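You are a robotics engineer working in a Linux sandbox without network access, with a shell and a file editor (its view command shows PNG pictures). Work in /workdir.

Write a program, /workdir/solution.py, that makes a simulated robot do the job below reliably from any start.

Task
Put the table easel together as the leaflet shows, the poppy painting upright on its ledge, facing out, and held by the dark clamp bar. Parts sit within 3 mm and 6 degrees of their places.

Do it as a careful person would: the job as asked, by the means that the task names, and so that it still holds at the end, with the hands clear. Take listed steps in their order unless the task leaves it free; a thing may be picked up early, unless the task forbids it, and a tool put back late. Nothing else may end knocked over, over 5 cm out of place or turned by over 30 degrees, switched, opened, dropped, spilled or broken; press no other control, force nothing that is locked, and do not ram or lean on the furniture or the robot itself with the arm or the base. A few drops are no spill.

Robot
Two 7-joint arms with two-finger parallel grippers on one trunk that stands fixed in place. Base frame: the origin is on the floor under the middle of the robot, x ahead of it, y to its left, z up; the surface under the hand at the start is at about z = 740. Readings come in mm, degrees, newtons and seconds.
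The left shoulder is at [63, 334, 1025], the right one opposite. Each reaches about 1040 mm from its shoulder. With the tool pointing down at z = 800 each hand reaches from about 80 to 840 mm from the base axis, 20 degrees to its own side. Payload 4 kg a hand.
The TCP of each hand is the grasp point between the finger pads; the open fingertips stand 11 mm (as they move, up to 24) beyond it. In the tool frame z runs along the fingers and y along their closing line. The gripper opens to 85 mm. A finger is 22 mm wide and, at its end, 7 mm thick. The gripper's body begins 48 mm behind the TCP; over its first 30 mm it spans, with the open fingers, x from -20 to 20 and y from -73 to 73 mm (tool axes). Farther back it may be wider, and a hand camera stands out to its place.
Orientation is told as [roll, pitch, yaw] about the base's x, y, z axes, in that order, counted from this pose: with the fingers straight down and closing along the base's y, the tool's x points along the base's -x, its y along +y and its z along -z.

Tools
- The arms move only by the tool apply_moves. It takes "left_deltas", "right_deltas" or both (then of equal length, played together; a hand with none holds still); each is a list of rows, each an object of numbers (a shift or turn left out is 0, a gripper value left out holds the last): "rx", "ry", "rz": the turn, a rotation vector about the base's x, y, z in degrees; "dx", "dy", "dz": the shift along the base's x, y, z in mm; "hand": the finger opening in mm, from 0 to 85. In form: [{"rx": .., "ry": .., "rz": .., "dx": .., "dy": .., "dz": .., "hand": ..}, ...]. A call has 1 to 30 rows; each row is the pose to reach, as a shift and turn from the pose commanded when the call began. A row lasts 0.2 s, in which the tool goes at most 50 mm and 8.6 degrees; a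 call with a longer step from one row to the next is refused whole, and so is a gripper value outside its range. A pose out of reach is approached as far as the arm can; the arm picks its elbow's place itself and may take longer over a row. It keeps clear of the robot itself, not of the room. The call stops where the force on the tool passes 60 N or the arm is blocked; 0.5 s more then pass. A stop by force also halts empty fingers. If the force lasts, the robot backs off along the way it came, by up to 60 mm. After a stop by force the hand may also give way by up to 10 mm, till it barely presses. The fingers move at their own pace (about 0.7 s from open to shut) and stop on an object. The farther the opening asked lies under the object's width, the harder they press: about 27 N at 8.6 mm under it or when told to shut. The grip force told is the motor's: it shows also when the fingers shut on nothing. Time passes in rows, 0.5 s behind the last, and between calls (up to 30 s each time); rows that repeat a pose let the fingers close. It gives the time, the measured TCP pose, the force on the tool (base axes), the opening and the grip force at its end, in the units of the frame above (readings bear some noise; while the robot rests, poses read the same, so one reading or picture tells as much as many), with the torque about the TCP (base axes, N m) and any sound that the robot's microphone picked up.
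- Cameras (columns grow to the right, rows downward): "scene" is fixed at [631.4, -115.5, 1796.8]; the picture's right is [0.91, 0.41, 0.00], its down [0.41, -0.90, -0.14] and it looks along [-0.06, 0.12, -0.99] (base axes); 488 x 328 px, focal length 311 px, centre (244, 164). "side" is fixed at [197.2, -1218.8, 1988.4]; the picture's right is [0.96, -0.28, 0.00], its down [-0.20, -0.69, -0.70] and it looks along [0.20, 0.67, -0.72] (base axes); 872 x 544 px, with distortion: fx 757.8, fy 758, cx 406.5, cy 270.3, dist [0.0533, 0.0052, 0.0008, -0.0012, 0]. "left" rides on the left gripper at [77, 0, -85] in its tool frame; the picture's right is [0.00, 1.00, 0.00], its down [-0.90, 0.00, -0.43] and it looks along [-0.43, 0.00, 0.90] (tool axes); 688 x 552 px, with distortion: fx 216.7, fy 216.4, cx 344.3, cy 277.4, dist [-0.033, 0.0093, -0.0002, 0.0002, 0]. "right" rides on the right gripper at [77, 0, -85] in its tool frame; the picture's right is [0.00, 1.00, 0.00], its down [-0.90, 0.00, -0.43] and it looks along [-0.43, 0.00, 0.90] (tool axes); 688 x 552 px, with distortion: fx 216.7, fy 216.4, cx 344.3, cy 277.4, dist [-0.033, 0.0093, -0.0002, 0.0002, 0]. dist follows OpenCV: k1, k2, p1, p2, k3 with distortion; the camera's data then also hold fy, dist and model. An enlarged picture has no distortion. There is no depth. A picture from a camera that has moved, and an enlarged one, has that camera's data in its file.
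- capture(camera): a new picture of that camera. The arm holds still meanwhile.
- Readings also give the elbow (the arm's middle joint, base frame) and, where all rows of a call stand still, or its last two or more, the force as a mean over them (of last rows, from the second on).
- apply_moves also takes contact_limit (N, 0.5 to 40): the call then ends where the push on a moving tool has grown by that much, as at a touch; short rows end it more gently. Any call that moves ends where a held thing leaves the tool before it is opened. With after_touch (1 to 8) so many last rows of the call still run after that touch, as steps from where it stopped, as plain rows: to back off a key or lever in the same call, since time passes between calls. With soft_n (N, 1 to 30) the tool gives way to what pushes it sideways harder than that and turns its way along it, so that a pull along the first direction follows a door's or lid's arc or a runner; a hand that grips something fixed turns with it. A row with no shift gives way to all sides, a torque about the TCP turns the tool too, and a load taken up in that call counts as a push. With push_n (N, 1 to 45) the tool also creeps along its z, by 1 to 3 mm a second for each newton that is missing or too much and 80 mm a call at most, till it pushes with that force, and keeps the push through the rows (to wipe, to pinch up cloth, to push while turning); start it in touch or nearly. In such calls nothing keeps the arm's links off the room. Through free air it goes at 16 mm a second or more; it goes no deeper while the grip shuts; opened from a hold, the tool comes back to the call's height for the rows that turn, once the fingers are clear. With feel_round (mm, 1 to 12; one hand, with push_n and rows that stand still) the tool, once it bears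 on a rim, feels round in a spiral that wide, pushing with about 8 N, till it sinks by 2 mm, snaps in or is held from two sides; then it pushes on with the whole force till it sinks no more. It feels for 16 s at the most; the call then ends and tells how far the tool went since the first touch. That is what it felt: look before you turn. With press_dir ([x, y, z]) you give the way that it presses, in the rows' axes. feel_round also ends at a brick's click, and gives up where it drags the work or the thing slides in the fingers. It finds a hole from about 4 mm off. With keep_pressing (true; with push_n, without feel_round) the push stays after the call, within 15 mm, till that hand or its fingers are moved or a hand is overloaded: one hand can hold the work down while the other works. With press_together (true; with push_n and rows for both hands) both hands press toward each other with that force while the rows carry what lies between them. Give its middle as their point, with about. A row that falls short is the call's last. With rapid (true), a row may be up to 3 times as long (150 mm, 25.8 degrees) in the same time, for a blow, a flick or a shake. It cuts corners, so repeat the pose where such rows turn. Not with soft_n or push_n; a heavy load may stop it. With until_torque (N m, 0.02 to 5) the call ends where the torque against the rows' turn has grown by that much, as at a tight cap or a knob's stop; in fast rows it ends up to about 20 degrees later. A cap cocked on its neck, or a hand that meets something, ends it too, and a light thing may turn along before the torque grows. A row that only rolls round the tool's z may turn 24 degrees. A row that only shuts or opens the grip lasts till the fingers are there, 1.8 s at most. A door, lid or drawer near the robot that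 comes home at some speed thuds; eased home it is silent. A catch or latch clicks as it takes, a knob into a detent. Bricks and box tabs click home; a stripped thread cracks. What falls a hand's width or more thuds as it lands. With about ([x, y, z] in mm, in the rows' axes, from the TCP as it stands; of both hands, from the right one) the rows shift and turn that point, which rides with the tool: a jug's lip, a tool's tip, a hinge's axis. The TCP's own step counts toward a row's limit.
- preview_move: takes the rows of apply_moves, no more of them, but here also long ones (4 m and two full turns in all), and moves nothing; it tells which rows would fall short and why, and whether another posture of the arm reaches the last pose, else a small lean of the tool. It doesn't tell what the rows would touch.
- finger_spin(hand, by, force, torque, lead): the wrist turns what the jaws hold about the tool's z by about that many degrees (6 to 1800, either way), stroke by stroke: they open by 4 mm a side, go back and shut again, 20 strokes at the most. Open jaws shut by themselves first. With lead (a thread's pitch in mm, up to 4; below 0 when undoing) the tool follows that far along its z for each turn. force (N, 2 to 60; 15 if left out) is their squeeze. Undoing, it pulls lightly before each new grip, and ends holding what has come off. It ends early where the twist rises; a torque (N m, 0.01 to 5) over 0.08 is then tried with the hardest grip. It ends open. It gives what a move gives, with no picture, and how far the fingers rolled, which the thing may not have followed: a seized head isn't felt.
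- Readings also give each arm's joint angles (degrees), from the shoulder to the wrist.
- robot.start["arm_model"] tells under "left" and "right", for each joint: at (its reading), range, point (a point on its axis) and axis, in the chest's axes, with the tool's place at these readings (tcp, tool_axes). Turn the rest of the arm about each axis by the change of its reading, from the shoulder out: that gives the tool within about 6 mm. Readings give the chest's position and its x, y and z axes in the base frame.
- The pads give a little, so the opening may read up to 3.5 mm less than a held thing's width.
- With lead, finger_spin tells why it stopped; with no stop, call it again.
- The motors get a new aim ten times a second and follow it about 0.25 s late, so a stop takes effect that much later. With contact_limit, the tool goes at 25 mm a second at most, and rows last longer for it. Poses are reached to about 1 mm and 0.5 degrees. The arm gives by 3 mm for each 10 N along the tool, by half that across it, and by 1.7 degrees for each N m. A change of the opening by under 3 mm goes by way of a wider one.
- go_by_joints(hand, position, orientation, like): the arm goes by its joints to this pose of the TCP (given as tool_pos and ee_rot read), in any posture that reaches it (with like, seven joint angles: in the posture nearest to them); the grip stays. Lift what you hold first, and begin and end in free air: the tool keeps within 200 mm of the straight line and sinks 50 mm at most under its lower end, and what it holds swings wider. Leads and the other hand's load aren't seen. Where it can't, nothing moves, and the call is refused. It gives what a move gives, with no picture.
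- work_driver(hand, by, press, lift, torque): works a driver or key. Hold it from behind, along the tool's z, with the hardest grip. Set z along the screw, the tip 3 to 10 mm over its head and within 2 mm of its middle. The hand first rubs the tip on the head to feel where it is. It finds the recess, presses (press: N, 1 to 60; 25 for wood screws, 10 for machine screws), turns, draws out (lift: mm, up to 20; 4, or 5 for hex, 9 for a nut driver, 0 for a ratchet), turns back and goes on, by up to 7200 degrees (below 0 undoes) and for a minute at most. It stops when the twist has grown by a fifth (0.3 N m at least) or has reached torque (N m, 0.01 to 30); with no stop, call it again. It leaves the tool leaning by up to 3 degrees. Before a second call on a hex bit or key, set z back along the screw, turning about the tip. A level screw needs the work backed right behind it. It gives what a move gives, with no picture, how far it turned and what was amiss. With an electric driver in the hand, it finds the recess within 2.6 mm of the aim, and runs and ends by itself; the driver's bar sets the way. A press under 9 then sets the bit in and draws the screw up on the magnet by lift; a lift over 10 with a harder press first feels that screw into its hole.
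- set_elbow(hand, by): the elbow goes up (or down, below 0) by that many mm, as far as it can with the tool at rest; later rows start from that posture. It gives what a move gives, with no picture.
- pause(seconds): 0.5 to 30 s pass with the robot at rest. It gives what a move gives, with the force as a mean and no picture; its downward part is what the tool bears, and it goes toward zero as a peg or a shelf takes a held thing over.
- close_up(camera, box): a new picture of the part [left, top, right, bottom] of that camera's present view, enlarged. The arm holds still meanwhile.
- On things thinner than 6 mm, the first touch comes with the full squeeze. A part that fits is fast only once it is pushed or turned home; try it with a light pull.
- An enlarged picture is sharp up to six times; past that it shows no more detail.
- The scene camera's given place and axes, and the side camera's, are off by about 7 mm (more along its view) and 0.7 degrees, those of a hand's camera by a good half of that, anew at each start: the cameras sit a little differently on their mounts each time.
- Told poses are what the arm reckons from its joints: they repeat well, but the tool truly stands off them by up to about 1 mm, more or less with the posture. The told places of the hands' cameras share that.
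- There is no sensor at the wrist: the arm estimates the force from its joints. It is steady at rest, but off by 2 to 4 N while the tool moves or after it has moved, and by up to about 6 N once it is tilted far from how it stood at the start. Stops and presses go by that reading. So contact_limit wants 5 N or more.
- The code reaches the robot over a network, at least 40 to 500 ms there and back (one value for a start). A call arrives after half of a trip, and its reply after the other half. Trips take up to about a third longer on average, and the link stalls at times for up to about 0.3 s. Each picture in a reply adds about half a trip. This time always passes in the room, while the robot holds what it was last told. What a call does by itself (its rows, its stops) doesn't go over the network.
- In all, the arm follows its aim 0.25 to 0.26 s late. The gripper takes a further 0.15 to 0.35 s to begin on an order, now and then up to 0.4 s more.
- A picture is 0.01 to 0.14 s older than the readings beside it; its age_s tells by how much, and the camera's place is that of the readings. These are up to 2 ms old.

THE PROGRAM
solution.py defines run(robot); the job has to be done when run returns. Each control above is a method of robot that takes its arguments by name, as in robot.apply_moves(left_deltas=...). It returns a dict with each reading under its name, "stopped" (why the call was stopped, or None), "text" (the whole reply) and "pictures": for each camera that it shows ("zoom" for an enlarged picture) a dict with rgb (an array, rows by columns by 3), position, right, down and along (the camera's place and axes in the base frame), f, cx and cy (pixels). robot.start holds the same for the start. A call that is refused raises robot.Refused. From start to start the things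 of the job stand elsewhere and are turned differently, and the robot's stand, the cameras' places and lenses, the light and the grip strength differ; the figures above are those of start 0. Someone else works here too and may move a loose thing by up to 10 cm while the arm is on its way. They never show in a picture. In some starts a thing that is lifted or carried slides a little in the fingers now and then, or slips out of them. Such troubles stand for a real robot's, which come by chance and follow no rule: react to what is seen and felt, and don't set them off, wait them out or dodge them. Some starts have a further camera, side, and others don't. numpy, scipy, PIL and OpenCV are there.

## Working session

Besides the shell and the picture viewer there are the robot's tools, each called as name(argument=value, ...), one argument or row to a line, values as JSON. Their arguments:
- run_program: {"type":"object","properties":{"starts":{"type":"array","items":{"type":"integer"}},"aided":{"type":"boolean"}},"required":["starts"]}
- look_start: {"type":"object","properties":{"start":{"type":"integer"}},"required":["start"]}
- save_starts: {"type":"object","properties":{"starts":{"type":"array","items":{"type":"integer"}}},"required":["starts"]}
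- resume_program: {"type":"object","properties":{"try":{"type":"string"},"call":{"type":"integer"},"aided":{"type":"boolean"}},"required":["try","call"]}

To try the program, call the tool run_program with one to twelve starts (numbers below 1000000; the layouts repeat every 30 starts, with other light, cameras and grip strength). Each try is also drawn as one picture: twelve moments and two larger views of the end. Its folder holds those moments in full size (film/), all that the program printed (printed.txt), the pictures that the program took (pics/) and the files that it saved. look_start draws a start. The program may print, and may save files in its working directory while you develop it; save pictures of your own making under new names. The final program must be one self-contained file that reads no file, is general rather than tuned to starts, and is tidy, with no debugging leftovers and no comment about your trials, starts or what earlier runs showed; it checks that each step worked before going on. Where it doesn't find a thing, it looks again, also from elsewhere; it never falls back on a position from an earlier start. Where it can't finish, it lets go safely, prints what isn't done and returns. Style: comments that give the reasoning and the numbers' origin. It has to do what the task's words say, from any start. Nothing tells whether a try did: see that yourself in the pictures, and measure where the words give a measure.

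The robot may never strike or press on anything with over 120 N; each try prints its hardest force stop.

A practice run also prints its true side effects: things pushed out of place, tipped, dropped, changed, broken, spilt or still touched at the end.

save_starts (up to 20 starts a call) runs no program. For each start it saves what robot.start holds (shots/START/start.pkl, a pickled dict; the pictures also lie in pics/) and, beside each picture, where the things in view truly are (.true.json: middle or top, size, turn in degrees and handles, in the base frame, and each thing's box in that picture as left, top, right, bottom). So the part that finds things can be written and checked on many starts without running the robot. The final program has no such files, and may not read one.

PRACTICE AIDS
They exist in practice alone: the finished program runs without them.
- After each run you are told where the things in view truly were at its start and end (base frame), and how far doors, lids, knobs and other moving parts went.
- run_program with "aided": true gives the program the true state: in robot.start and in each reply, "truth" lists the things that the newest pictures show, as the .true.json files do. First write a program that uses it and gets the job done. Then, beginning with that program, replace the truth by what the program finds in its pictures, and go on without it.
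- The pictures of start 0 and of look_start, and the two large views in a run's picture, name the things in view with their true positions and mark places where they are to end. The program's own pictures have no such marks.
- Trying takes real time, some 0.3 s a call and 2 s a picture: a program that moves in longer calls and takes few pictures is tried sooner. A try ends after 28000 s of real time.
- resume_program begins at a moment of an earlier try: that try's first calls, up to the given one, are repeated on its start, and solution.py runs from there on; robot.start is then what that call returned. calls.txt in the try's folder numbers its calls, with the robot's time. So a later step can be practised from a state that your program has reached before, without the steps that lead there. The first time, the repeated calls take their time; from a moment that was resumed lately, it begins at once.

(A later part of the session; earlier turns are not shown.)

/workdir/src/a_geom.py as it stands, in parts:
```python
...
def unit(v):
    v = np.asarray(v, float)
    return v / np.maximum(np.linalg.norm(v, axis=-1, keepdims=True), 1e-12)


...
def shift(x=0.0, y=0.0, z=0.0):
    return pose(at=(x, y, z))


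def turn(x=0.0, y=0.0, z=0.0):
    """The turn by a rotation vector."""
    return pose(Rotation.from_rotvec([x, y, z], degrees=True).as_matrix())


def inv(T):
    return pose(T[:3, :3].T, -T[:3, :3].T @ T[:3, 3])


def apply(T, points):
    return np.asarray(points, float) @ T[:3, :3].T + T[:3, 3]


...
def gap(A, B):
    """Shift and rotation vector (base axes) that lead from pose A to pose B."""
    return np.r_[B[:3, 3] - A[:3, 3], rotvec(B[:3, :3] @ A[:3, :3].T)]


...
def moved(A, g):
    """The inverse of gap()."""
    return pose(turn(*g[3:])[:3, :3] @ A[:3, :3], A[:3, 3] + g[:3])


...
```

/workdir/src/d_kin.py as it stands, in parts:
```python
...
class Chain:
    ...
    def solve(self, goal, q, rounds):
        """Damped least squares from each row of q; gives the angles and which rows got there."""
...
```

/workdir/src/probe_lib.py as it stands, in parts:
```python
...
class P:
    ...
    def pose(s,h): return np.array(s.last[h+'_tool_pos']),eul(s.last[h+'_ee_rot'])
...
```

View /workdir/v/a.png

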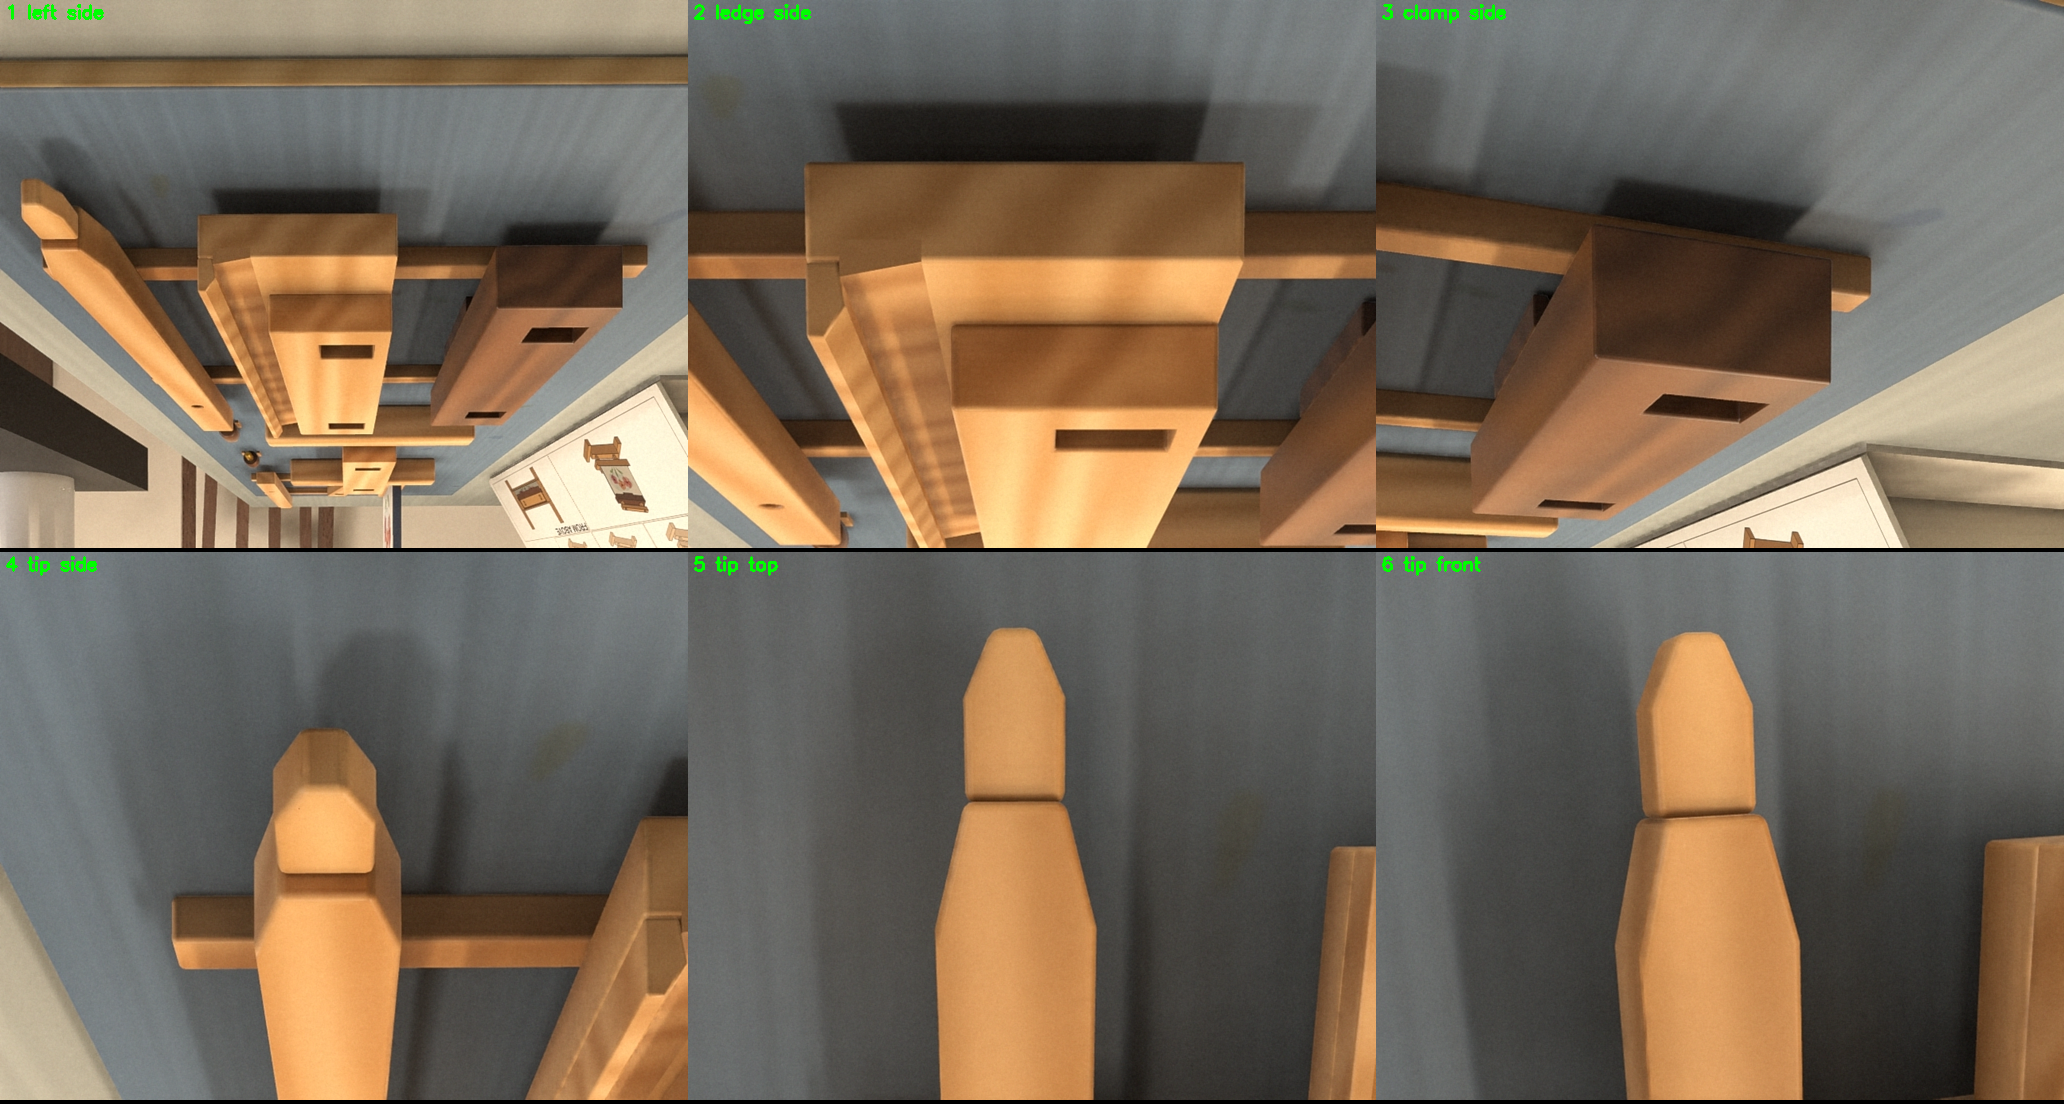

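View /workdir/v/b.png

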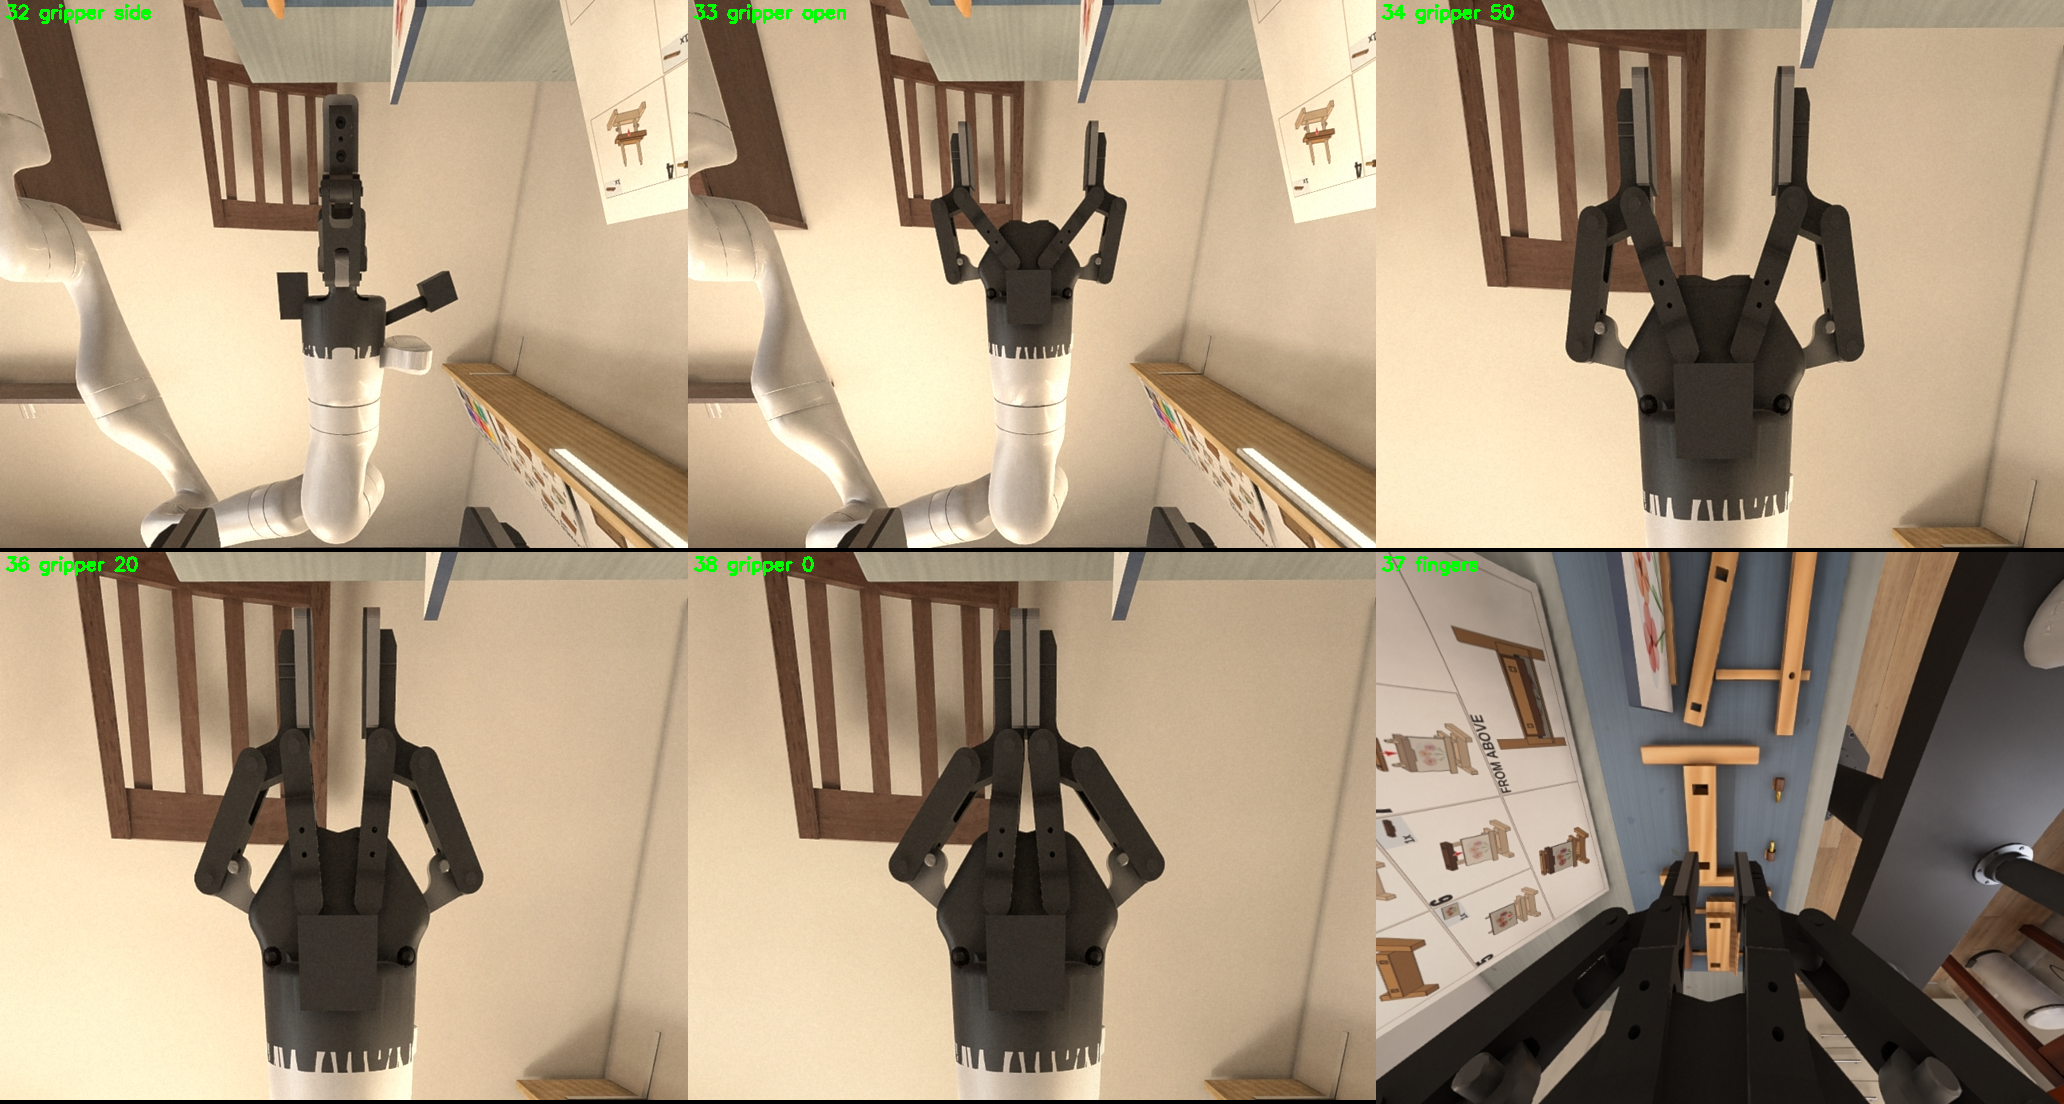

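```bash
cd /workdir; cat > src/b_shapes.py <<'E'
# ---------------------------------------------------------------------------
# Shapes: unions of convex solids, for fitting pictures and for keeping clear
# ---------------------------------------------------------------------------


def box(x0, x1, y0, y1, z0, z1):
    return np.array(list(itertools.product((x0, x1), (y0, y1), (z0, z1))), float)


def prism(outline, y0, y1):
    """An (x, z) outline drawn out along y."""
    return np.array([(x, y, z) for x, z in outline for y in (y0, y1)], float)


def circle(radius, x=0.0, z=0.0, sides=16):
    return [(x + radius * np.cos(a), z + radius * np.sin(a)) for a in np.arange(sides) * 2 * np.pi / sides]


class Shape:
    """Solids (each given by its corners), and the rims of holes: (corners, outward normal of the face)."""

    def __init__(self, solids, rims=(), spacing=2.5, rounding=0.0):
        self.solids, self.rims, self.planes = solids, rims, []
        self.corners = np.vstack(solids)
        self.middle = (self.corners.min(0) + self.corners.max(0)) / 2
        self.radius = np.linalg.norm(self.corners - self.middle, axis=1).max()
        edges = []  # two ends, the normals of the two faces, the solid's number, the edge's radius
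        for k, (corners, radius) in enumerate(zip(solids, np.broadcast_to(rounding, len(solids)))):
            planes = np.unique(ConvexHull(corners).equations.round(5) + 0.0, axis=0)
            self.planes.append(planes)
            on = np.abs(corners @ planes[:, :3].T + planes[:, 3]) < 0.02
            for i, j in zip(*np.nonzero(np.triu(on.T.astype(int) @ on == 2, 1))):
                edges.append((*corners[on[:, i] & on[:, j]], planes[i, :3], planes[j, :3], k, radius))
        for corners, normal in rims:
            for a, b in zip(corners, np.roll(corners, 1, 0)):
                edges.append((a, b, normal, unit(corners.mean(0) - (a + b) / 2), -1, 0.0))
        rows = []
        for number, (a, b, n1, n2, k, radius) in enumerate(edges):
            count = max(1, round(np.linalg.norm(b - a) / (spacing if k >= 0 else 1.5)))
            t = (np.arange(count)[:, None] + 0.5) / count
            rows.append(np.c_[a + t * (b - a), np.tile(np.r_[unit(b - a), n1, n2, k, radius, number], (count, 1))])
        rows = np.vstack(rows)
        self.cloud = rows[:, :3]
        # Where two solids meet there is no edge to be seen.
        for k, planes in enumerate(self.planes):
            inside = (rows[:, :3] @ planes[:, :3].T + planes[:, 3]).max(1) < 0.05
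            rows = rows[~inside | (rows[:, 12] == k) | (rows[:, 12] < 0)]
        self.points, self.tangents, self.normal1, self.normal2 = (rows[:, i:i + 3] for i in (0, 3, 6, 9))
        self.is_rim, self.rounding, self.edge = rows[:, 12] < 0, rows[:, 13], rows[:, 14].astype(int)

    def distance(self, points):
        """How far points lie outside (a lower bound; below 0 inside)."""
        return np.min([(planes[:, :3] @ points.T + planes[:, 3:]).max(0) for planes in self.planes], 0)

    def hides(self, points, eye, grown=0.0):
        """Which points it hides from the eye."""
        hidden = np.zeros(len(points), bool)
        for planes in self.planes:
            at_eye = (planes[:, :3] @ eye + planes[:, 3] - grown)[:, None]
            if at_eye.max() < 0:  # the camera's own housing
                continue
            at_point = planes[:, :3] @ points.T + planes[:, 3:] - grown
            slope = at_eye - at_point
            cut = -at_point / np.where(np.abs(slope) < 1e-9, 1e-9, slope)
            enter = np.where(slope <= -1e-9, cut, 0).max(0).clip(0, None)
            leave = np.where(slope > -1e-9, cut, 1).min(0).clip(None, 1)
            hidden |= enter < leave
        return hidden


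def clearance(a, A, b, B, far=30.0):
    """The room between shape a at pose A and shape b at pose B; no more than far."""
    room = far
    for one, other, T in ((a, b, inv(B) @ A), (b, a, inv(A) @ B)):
        low, high = other.corners.min(0) - far, other.corners.max(0) + far
        corners = apply(T, one.corners)
        if (corners.max(0) < low).any() or (corners.min(0) > high).any():
            return far
        points = apply(T, one.cloud)
        points = points[((points > low) & (points < high)).all(1)]
        if len(points):
            room = min(room, other.distance(points).min())
    return room


def mortises(half_x, half_y, *faces):
    """The rims of the two rectangular holes for the posts, on faces given as (z, +1 or -1)."""
    return [(np.array([(i * half_x, y + j * half_y, z) for i, j in ((-1, -1), (1, -1), (1, 1), (-1, 1))]),
             np.array([0.0, 0.0, way])) for y in (-POST_Y, POST_Y) for z, way in faces]


#PARTS
POST_Y = 60.0
HOLE_Z = 56.0
BASE = Shape([box(-20, 20, -90, 90, 2, 38), box(-75, 75, 90, 112, 0, 28), box(-75, 75, -112, -90, 0, 28)],
             mortises(10.5, 7.5, (38, 1)), rounding=[0.5, 2, 2])
POST = Shape([prism([(-10, 0), (10, 0), (10, 222), (6, 237), (-6, 237), (-10, 222)], -7, 7),
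              prism([(-6, 237), (6, 237), (6, 250), (2.5, 258), (-2.5, 258), (-6, 250)], -4, 4)],
             [(prism(circle(3.5, z=HOLE_Z), y, y)[::2], np.array([0, np.sign(y), 0.0])) for y in (-7, 7)], rounding=1)
PEG = Shape([prism(circle(7, sides=24), 0, 18), prism(circle(3, sides=24), -18, 0)], spacing=1.2)
LEDGE = Shape([box(-45, 18, -105, 105, 0, 16), box(-18, 18, -80, 80, 16, 28),
               prism([(-45, 16), (-40, 16), (-40, 24), (-42, 28), (-45, 28)], -105, 105)],
              mortises(10.5, 7.5, (28, 1), (0, -1)), rounding=0.5)
CLAMP = Shape([box(-28, 16, -85, 85, 0, 22), box(-28, -24, -35, 35, -7, 0)],
              mortises(10.5, 7.5, (22, 1), (0, -1)), rounding=0.5)
RAIL = Shape([box(-12, 12, -80, 80, 0, 14)], mortises(6.5, 4.5, (14, 1), (0, -1)), rounding=0.5)
PAINTING = Shape([box(-5, 5, -90, 90, 0, 120)])
BOARD = Shape([box(-150, 150, -400, 400, -8, 0)], spacing=8)

E
cat > src/c_vision.py <<'E'
# ---------------------------------------------------------------------------
# Seeing: shapes are fitted to the edges in the hand cameras' pictures
# ---------------------------------------------------------------------------

# The hand camera on its mount as told (tool frame; its x right, y down, z ahead).
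MOUNT = shift(77, 0, -84.6) @ turn(y=-25.46) @ turn(z=90)


class Eye:
    """A hand camera's calibration: its mount, and the offset of its arm's reckoning."""

    def __init__(self):
        self.mount, self.offset = MOUNT.copy(), np.zeros(3)


class View:
    """One picture without distortion; blockers are the hands' (shape, pose) when it was taken."""

    def __init__(self, picture, eye, tool_at, blockers):
        self.f, self.centre = picture["f"], np.array([picture["cx"], picture["cy"]])
        rgb = np.asarray(picture["rgb"])
        self.rgb = cv2.GaussianBlur(rgb.astype(np.float32), (0, 0), 0.7)
        self.size = np.array(rgb.shape[1::-1])
        # The camera's axes are told more finely than the tool's angles.
        axes = Rotation.from_matrix(np.c_[picture["right"], picture["down"], picture["along"]]).as_matrix()
        self.tool = pose(axes @ MOUNT[:3, :3].T, tool_at)
        self.eye, self.blockers, self.jitter = eye, blockers, np.zeros(6)

    @property
    def camera(self):
        return moved(shift(*self.eye.offset) @ self.tool @ self.eye.mount, self.jitter)

    def project(self, points):
        """Pixel positions and depths."""
        local = apply(inv(self.camera), points)
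        return local[..., :2] / np.maximum(local[..., 2:], 1) * self.f + self.centre - PIXEL, local[..., 2]

    def contains(self, pixels, depth):
        return (depth > 30) & ((pixels > 4) & (pixels < self.size - 5)).all(-1)

    def colours(self, pixels):
        return cv2.remap(self.rgb, pixels.astype(np.float32), None, cv2.INTER_LINEAR, borderMode=cv2.BORDER_REPLICATE)

PIXEL = 0.5

def visible_edges(view, shape, T, others):
    """The edge samples that should show: their numbers, their places on the shape, and which are outlines."""
    eye = apply(inv(T), view.camera[:3, 3])
    sight = unit(eye - shape.points)
    facing1, facing2 = (sight * shape.normal1).sum(1), (sight * shape.normal2).sum(1)
    bend = (shape.normal1 * shape.normal2).sum(1)
    outline = facing1 * facing2 <= 0
    crease = (np.minimum(facing1, facing2) > 0.12) & (bend < 0.6)
    which = np.nonzero(np.where(shape.is_rim, facing1 > 0.25, outline | crease)
                       & (np.abs((sight * shape.tangents).sum(1)) < 0.985)
                       & view.contains(*view.project(apply(T, shape.points))))[0]
    which = which[~shape.hides(shape.points[which], eye, -0.15)]
    for things, grown in ((others, -0.15), (view.blockers, 1.0)):
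        for other, O in things:
            rel = inv(O) @ T
            which = which[~other.hides(apply(rel, shape.points[which]), apply(rel, eye), grown)]
    # A rounded edge shows inside the sharp one: at the tangent if an outline, else mid-way round.
    middle = (shape.normal1 + shape.normal2)[which]
    across = unit(np.cross(sight[which], shape.tangents[which]))
    across *= np.sign((across * middle).sum(1, keepdims=True))
    out = np.where(outline[which, None], across, unit(middle))
    points = shape.points[which] + shape.rounding[which, None] * (out - middle / (1 + bend[which, None]))
    return which, points, (outline | shape.is_rim)[which]


class Trace:
    """A shape's edges in one view, with the colour steps found across each, within reach mm."""

    def __init__(self, view, shape, T, others, reach):
        self.view = view
        self.which, self.points, self.outline = visible_edges(view, shape, T, others)
        if not len(self.which):
            return
        pixels, depth = view.project(apply(T, self.points))
        ahead = view.project(apply(T, self.points + shape.tangents[self.which]))[0] - pixels
        self.scale = view.f / depth  # pixels a mm
        along = unit(ahead)
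        self.normal = along[:, ::-1] * (1, -1)
        span = int(np.clip(reach * np.median(self.scale), 3, 90)) + 2
        steps = np.arange(-span, span + 1)
        line = pixels[:, None] + steps[:, None] * self.normal[:, None]
        profile = sum(view.colours(line + k * along[:, None]) for k in (-1.5, 0, 1.5)) / 3
        slope = np.linalg.norm(profile[:, 2:] - profile[:, :-2], axis=2) / 2
        before, here, after = slope[:, :-2], slope[:, 1:-1], slope[:, 2:]
        # Steps count by contrast, so that edges in the shade weigh as much as lit ones.
        contrast = here / (profile[:, 2:-2].mean(2) + 60)
        peaks = np.where((here >= before) & (here > after), contrast, 0)
        best = np.argsort(-peaks, axis=1)[:, :5]
        fine = steps[2:-2] + 0.5 * (before - after) / np.minimum(before - 2 * here + after, -1e-6)
        self.found = np.take_along_axis(fine, best, 1) + (pixels * self.normal).sum(1, keepdims=True)
        self.strength = np.clip((np.take_along_axis(peaks, best, 1) - 0.02) / 0.06, 0, 1)
        # The samples of one edge share their errors: a long edge counts by the root of its length.
        edge = shape.edge[self.which]
        self.weight = np.where(self.outline, 1.0, 0.25) / np.sqrt(np.bincount(edge)[edge])

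    def match(self, T, width):
        """Each sample's best step: how far off it is (pixels) and how well it agrees (0 to 1)."""
        pixels, _ = self.view.project(apply(T, self.points))
        miss = self.found - (pixels * self.normal).sum(1, keepdims=True)
        agree = self.strength / (1 + (miss / np.hypot(width * self.scale, 1.0)[:, None]) ** 2) ** 2
        best = agree.argmax(1)[:, None]
        return np.take_along_axis(miss, best, 1)[:, 0], np.take_along_axis(agree, best, 1)[:, 0]


def fit(views, things, others, reach, calibrate=False):
    """Fits things, a list of (shape, expected pose, doubt), to the views; others only hide them.

    doubt holds six deviations in the thing's own axes. Each view may shift a little as well, as
    the arm's reckoning depends on its posture. Gives for each thing its pose, the share of its
    outline that the pictures bear out, and the number of outline samples in view.
    """
    poses = [T for _, T, _ in things]
    eyes = list(dict.fromkeys(view.eye for view in views)) if calibrate else []
    size = 6 * (len(things) + len(views) + len(eyes))
    rad = np.pi / 180
    for view in views:
        view.jitter = np.zeros(6)

    def block(k):
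        return np.arange(6 * k, 6 * k + 6)

    def trace_all(reach):
        placed = [(thing[0], T) for thing, T in zip(things, poses)]
        traces = [(i, v, Trace(view, *placed[i], others + placed[:i] + placed[i + 1:], reach))
                  for i in range(len(things)) for v, view in enumerate(views)]
        return [entry for entry in traces if len(entry[2].which)]

    for width in [w for w in (16, 8, 4, 2) if w <= reach] + [1.0, 0.5]:
        traces = trace_all(1.5 * width + 0.5)
        for _ in range(4):
            H, b = np.zeros((size, size)), np.zeros(size)

            def prior(k, miss, doubt, axes=np.eye(3)):
                A = np.kron(np.eye(2), axes.T) / np.asarray(doubt, float)[:, None]
                H[np.ix_(block(k), block(k))] += A.T @ A
                b[block(k)] += A.T @ A @ miss

            for i, (shape, expected, doubt) in enumerate(things):
                about = shift(*shape.middle)
                prior(i, gap(poses[i] @ about, expected @ about), doubt, expected[:3, :3])
            for v, view in enumerate(views):
                prior(len(things) + v, -view.jitter, JITTER)
            for e, eye in enumerate(eyes):  # "about 4 mm and 0.4 degrees"
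                prior(len(things) + len(views) + e, gap(eye.mount, MOUNT), [4] * 3 + [0.8] * 3)
            for i, v, trace in traces:
                view, camera = views[v], views[v].camera
                miss, agree = trace.match(poses[i], width)
                points = apply(poses[i], trace.points)
                local = apply(inv(camera), points)
                slope = np.c_[trace.normal, -(trace.normal * local[:, :2]).sum(1) / local[:, 2]]
                slope = slope * trace.scale[:, None] @ camera[:3, :3].T  # pixels a mm, base axes
                swing = -np.cross(points - camera[:3, 3], slope) * rad
                columns = [slope, np.cross(points - apply(poses[i], things[i][0].middle), slope) * rad, -slope, swing]
                index = [block(i), block(len(things) + v)]
                if calibrate:
                    columns += [-slope @ view.tool[:3, :3], swing @ view.tool[:3, :3]]
                    index.append(block(len(things) + len(views) + eyes.index(view.eye)))
                J, index = np.hstack(columns), np.concatenate(index)
                weight = trace.weight * agree / (0.7 ** 2 + (0.3 * width * trace.scale) ** 2)
                H[np.ix_(index, index)] += J.T @ (J * weight[:, None])
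                b[index] += J.T @ (weight * miss)
            step = np.linalg.solve(H, b).reshape(-1, 6)
            poses = [moved(T @ shift(*thing[0].middle), g) @ shift(*-thing[0].middle)
                     for thing, T, g in zip(things, poses, step)]
            for view, g in zip(views, step[len(things):]):
                view.jitter = view.jitter + g
            for eye, g in zip(eyes, step[len(things) + len(views):]):
                eye.mount = moved(eye.mount, g)
    results = []
    for i, T in enumerate(poses):
        agree = np.concatenate([np.zeros(0)] + [trace.match(T, 1.0)[1][trace.outline] for k, _, trace in traces if k == i])
        results.append((T, (agree > 0.2).mean() if len(agree) else 0.0, len(agree)))
    fit.traces=traces; fit.H=H  #DEV
    return results

JITTER = [0.25] * 3 + [0.05] * 3

E
cat > tools/dev.py <<'E'
import pickle,time,sys,json
for f in ('a_geom','b_shapes','c_vision','d_kin'): exec(open('/workdir/src/'+f+'.py').read())
np.set_printoptions(precision=2,suppress=True,linewidth=200)
def overlay(view,things,others=[],k=1):
    im=cv2.resize(view.rgb.clip(0,255).astype(np.uint8),None,fx=k,fy=k,interpolation=cv2.INTER_CUBIC)
    for i,(s,T) in enumerate(things):
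        w,p,o=visible_edges(view,s,T,others+things[:i]+things[i+1:])
        px=(view.project(apply(T,p))[0]+.5)*k-.5
        for q,oo in zip(px,o): cv2.circle(im,tuple(np.round(q*16).astype(int)),12,(0,255,0) if oo else (255,0,255),-1,cv2.LINE_AA,4)
    return im
def mont(ims,cols,out):
    H=max(i.shape[0] for i in ims);W=max(i.shape[1] for i in ims)
    ims=[np.pad(i,((0,H-i.shape[0]),(0,W-i.shape[1]),(0,0))) for i in ims]
    while len(ims)%cols: ims.append(ims[0]*0)
    cv2.imwrite(out,np.vstack([np.hstack(ims[i:i+cols]) for i in range(0,len(ims),cols)])[...,::-1])
E
cat > tools/meas.py <<'E'
exec(open('/workdir/tools/dev.py').read())
log=pickle.load(open('runs/008_start3/log.pkl','rb'))
eyes={'left':Eye(),'right':Eye()}
FING=Shape([box(-20,20,-73,73,-100,-25),box(-11,11,42,56,-30,12),box(-11,11,-56,-42,-30,12)],spacing=10)
V=[]
for p in log:
    h=p['cam'];T=pose(p['tool'][h][1],p['tool'][h][0])
    V.append(View(p,eyes[h],T[:3,3],[(FING,T)]))
E=shift(475,-85,748)
th={'base':(BASE,E),'board':(BOARD,E@shift(-5)),'postL':(POST,E@shift(-105,125,15)@turn(x=-90)),'postR':(POST,E@shift(-105,-125,15)@turn(x=90)),
'pegL':(PEG,E@shift(-110,51,7)),'pegR':(PEG,E@shift(-110,-51,7)@turn(z=180)),'ledge':(LEDGE,E@shift(-20,255,8)),'clamp':(CLAMP,E@shift(63,255,8)),
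'rail':(RAIL,shift(464,-299,748)@turn(z=-14)),'painting':(PAINTING,E@shift(40,-240,0))}
t=time.time()
res=fit(V[:32],[(s,T,[3]*6) for s,T in th.values()],[],8,True)
res=fit(V[:32],[(s,r[0],[3]*6) for (s,T),r in zip(th.values(),res)],[],2,True)
print(time.time()-t)
for (n,(s,T)),r in zip(th.items(),res): print(n,gap(T,r[0]),gap(inv(E)@T,inv(res[0][0])@r[0]),round(r[1],2),r[2])
for h,e in eyes.items(): print(h,gap(MOUNT,e.mount))
TH=[(s,r[0]) for (s,T),r in zip(th.values(),res)]
E
cat > /tmp/t.py <<'E'
exec(open('/workdir/tools/meas.py').read())
for i,v in enumerate(V[:32]): print(i,v.jitter)
mont([overlay(V[i],TH) for i in (2,3,5,7,10,26)],3,'v/a.png')
E
python3 /tmp/t.py
```

```text
7.6079912185668945
base [-0.22 -0.7  -1.1  -0.21  0.37 -0.06] [0. 0. 0. 0. 0. 0.] 0.97 7336
board [-0.18 -0.93 -0.1  -0.07 -0.06 -0.06] [ 0.03 -0.24  0.96  0.14 -0.43 -0.  ] 0.95 2035
postL [-0.19 -0.13  0.    0.    0.3  -0.03] [-0.2   0.41  0.89  0.21 -0.06  0.02] 0.92 2332
postR [-0.5  -6.71  0.25  0.06  0.33 -0.07] [-0.26 -6.17  0.19  0.27 -0.04 -0.01] 0.92 1645
pegL [ -0.33  -0.46  -0.5   -2.34 -15.13   1.21] [ -0.21   0.1    0.07  -2.13 -15.51   1.24] 0.87 1879
pegR [-0.46 -0.76 -0.74 -2.06 16.72 -0.38] [-0.24 -0.2  -0.54 -1.86 16.35 -0.3 ] 0.89 2094
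ledge [ 1.06 -0.06 -0.17  0.17  0.16  0.01] [ 0.95  0.58  1.75  0.38 -0.21  0.07] 0.78 3606
clamp [ 0.14 -0.39  0.06 -0.07 -0.07 -0.06] [ 0.03  0.34  2.51  0.14 -0.44 -0.01] 0.95 2635
rail [-0.22 -1.12  0.26 -0.29 -0.41 -0.49] [ 0.21 -0.43  0.5  -0.07 -0.78 -0.43] 0.98 2119
painting [-0.24 -1.19  0.59 -0.11 -0.05 -0.08] [ 0.21 -0.45  1.06  0.1  -0.42 -0.02] 0.83 1761
left [ 1.    1.88 -5.09 -0.24  0.01  0.11]
right [-3.64  3.35  4.    0.52 -0.59  0.03]
0 [-0.18 -0.02 -0.03  0.03  0.   -0.  ]
1 [ 0.18 -0.18 -0.12 -0.01 -0.02  0.02]
2 [ 0.21  0.05 -0.12  0.01  0.01 -0.01]
3 [ 0.19  0.14 -0.13  0.   -0.01  0.06]
4 [-0.   -0.19  0.05 -0.01  0.    0.01]
5 [-0.16 -0.03 -0.13 -0.    0.02  0.01]
6 [-0.01  0.05 -0.12  0.01  0.01  0.02]
7 [ 0.06  0.11 -0.01  0.01 -0.01 -0.  ]
8 [-0.09  0.01 -0.14 -0.    0.01  0.01]
9 [-0.04 -0.03  0.18  0.    0.01 -0.02]
10 [-0.06 -0.13  0.18 -0.01  0.04 -0.01]
11 [ 0.09 -0.02  0.07 -0.02  0.02 -0.02]
12 [ 0.21 -0.18  0.18 -0.07 -0.01  0.02]
13 [ 0.15 -0.24  0.13 -0.03 -0.03 -0.  ]
14 [ 0.06 -0.11 -0.04 -0.04  0.01 -0.03]
15 [-0.2   0.01  0.04 -0.05 -0.01  0.03]
16 [-0.18 -0.11  0.25 -0.04 -0.   -0.04]
17 [-0.01 -0.24 -0.15 -0.03  0.   -0.  ]
18 [-0.56  0.28 -0.24  0.05  0.16  0.04]
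19 [-0.08  0.26  0.23  0.09  0.03  0.03]
20 [ 0.26  0.17  0.91  0.21 -0.05 -0.09]
21 [-0.09  0.41 -0.2   0.1  -0.    0.01]
22 [ 0.11  0.59 -0.19  0.12  0.    0.05]
23 [ 0.06 -0.39 -0.12 -0.03 -0.04 -0.13]
24 [-0.21  0.23 -0.1   0.04  0.04 -0.02]
25 [-0.17  0.18 -0.29  0.02  0.02 -0.  ]
26 [-0.48 -0.05  0.04 -0.01  0.05 -0.  ]
27 [ 0.25 -0.11 -0.41 -0.05 -0.01 -0.05]
28 [-0.16  0.14 -0.17  0.03  0.07  0.02]
29 [ 0.39 -0.55  0.35  0.01 -0.11 -0.01]
30 [ 0.42 -0.16  0.12  0.02 -0.12 -0.13]
31 [ 0.06  0.12 -0.01  0.02 -0.01 -0.01]
```

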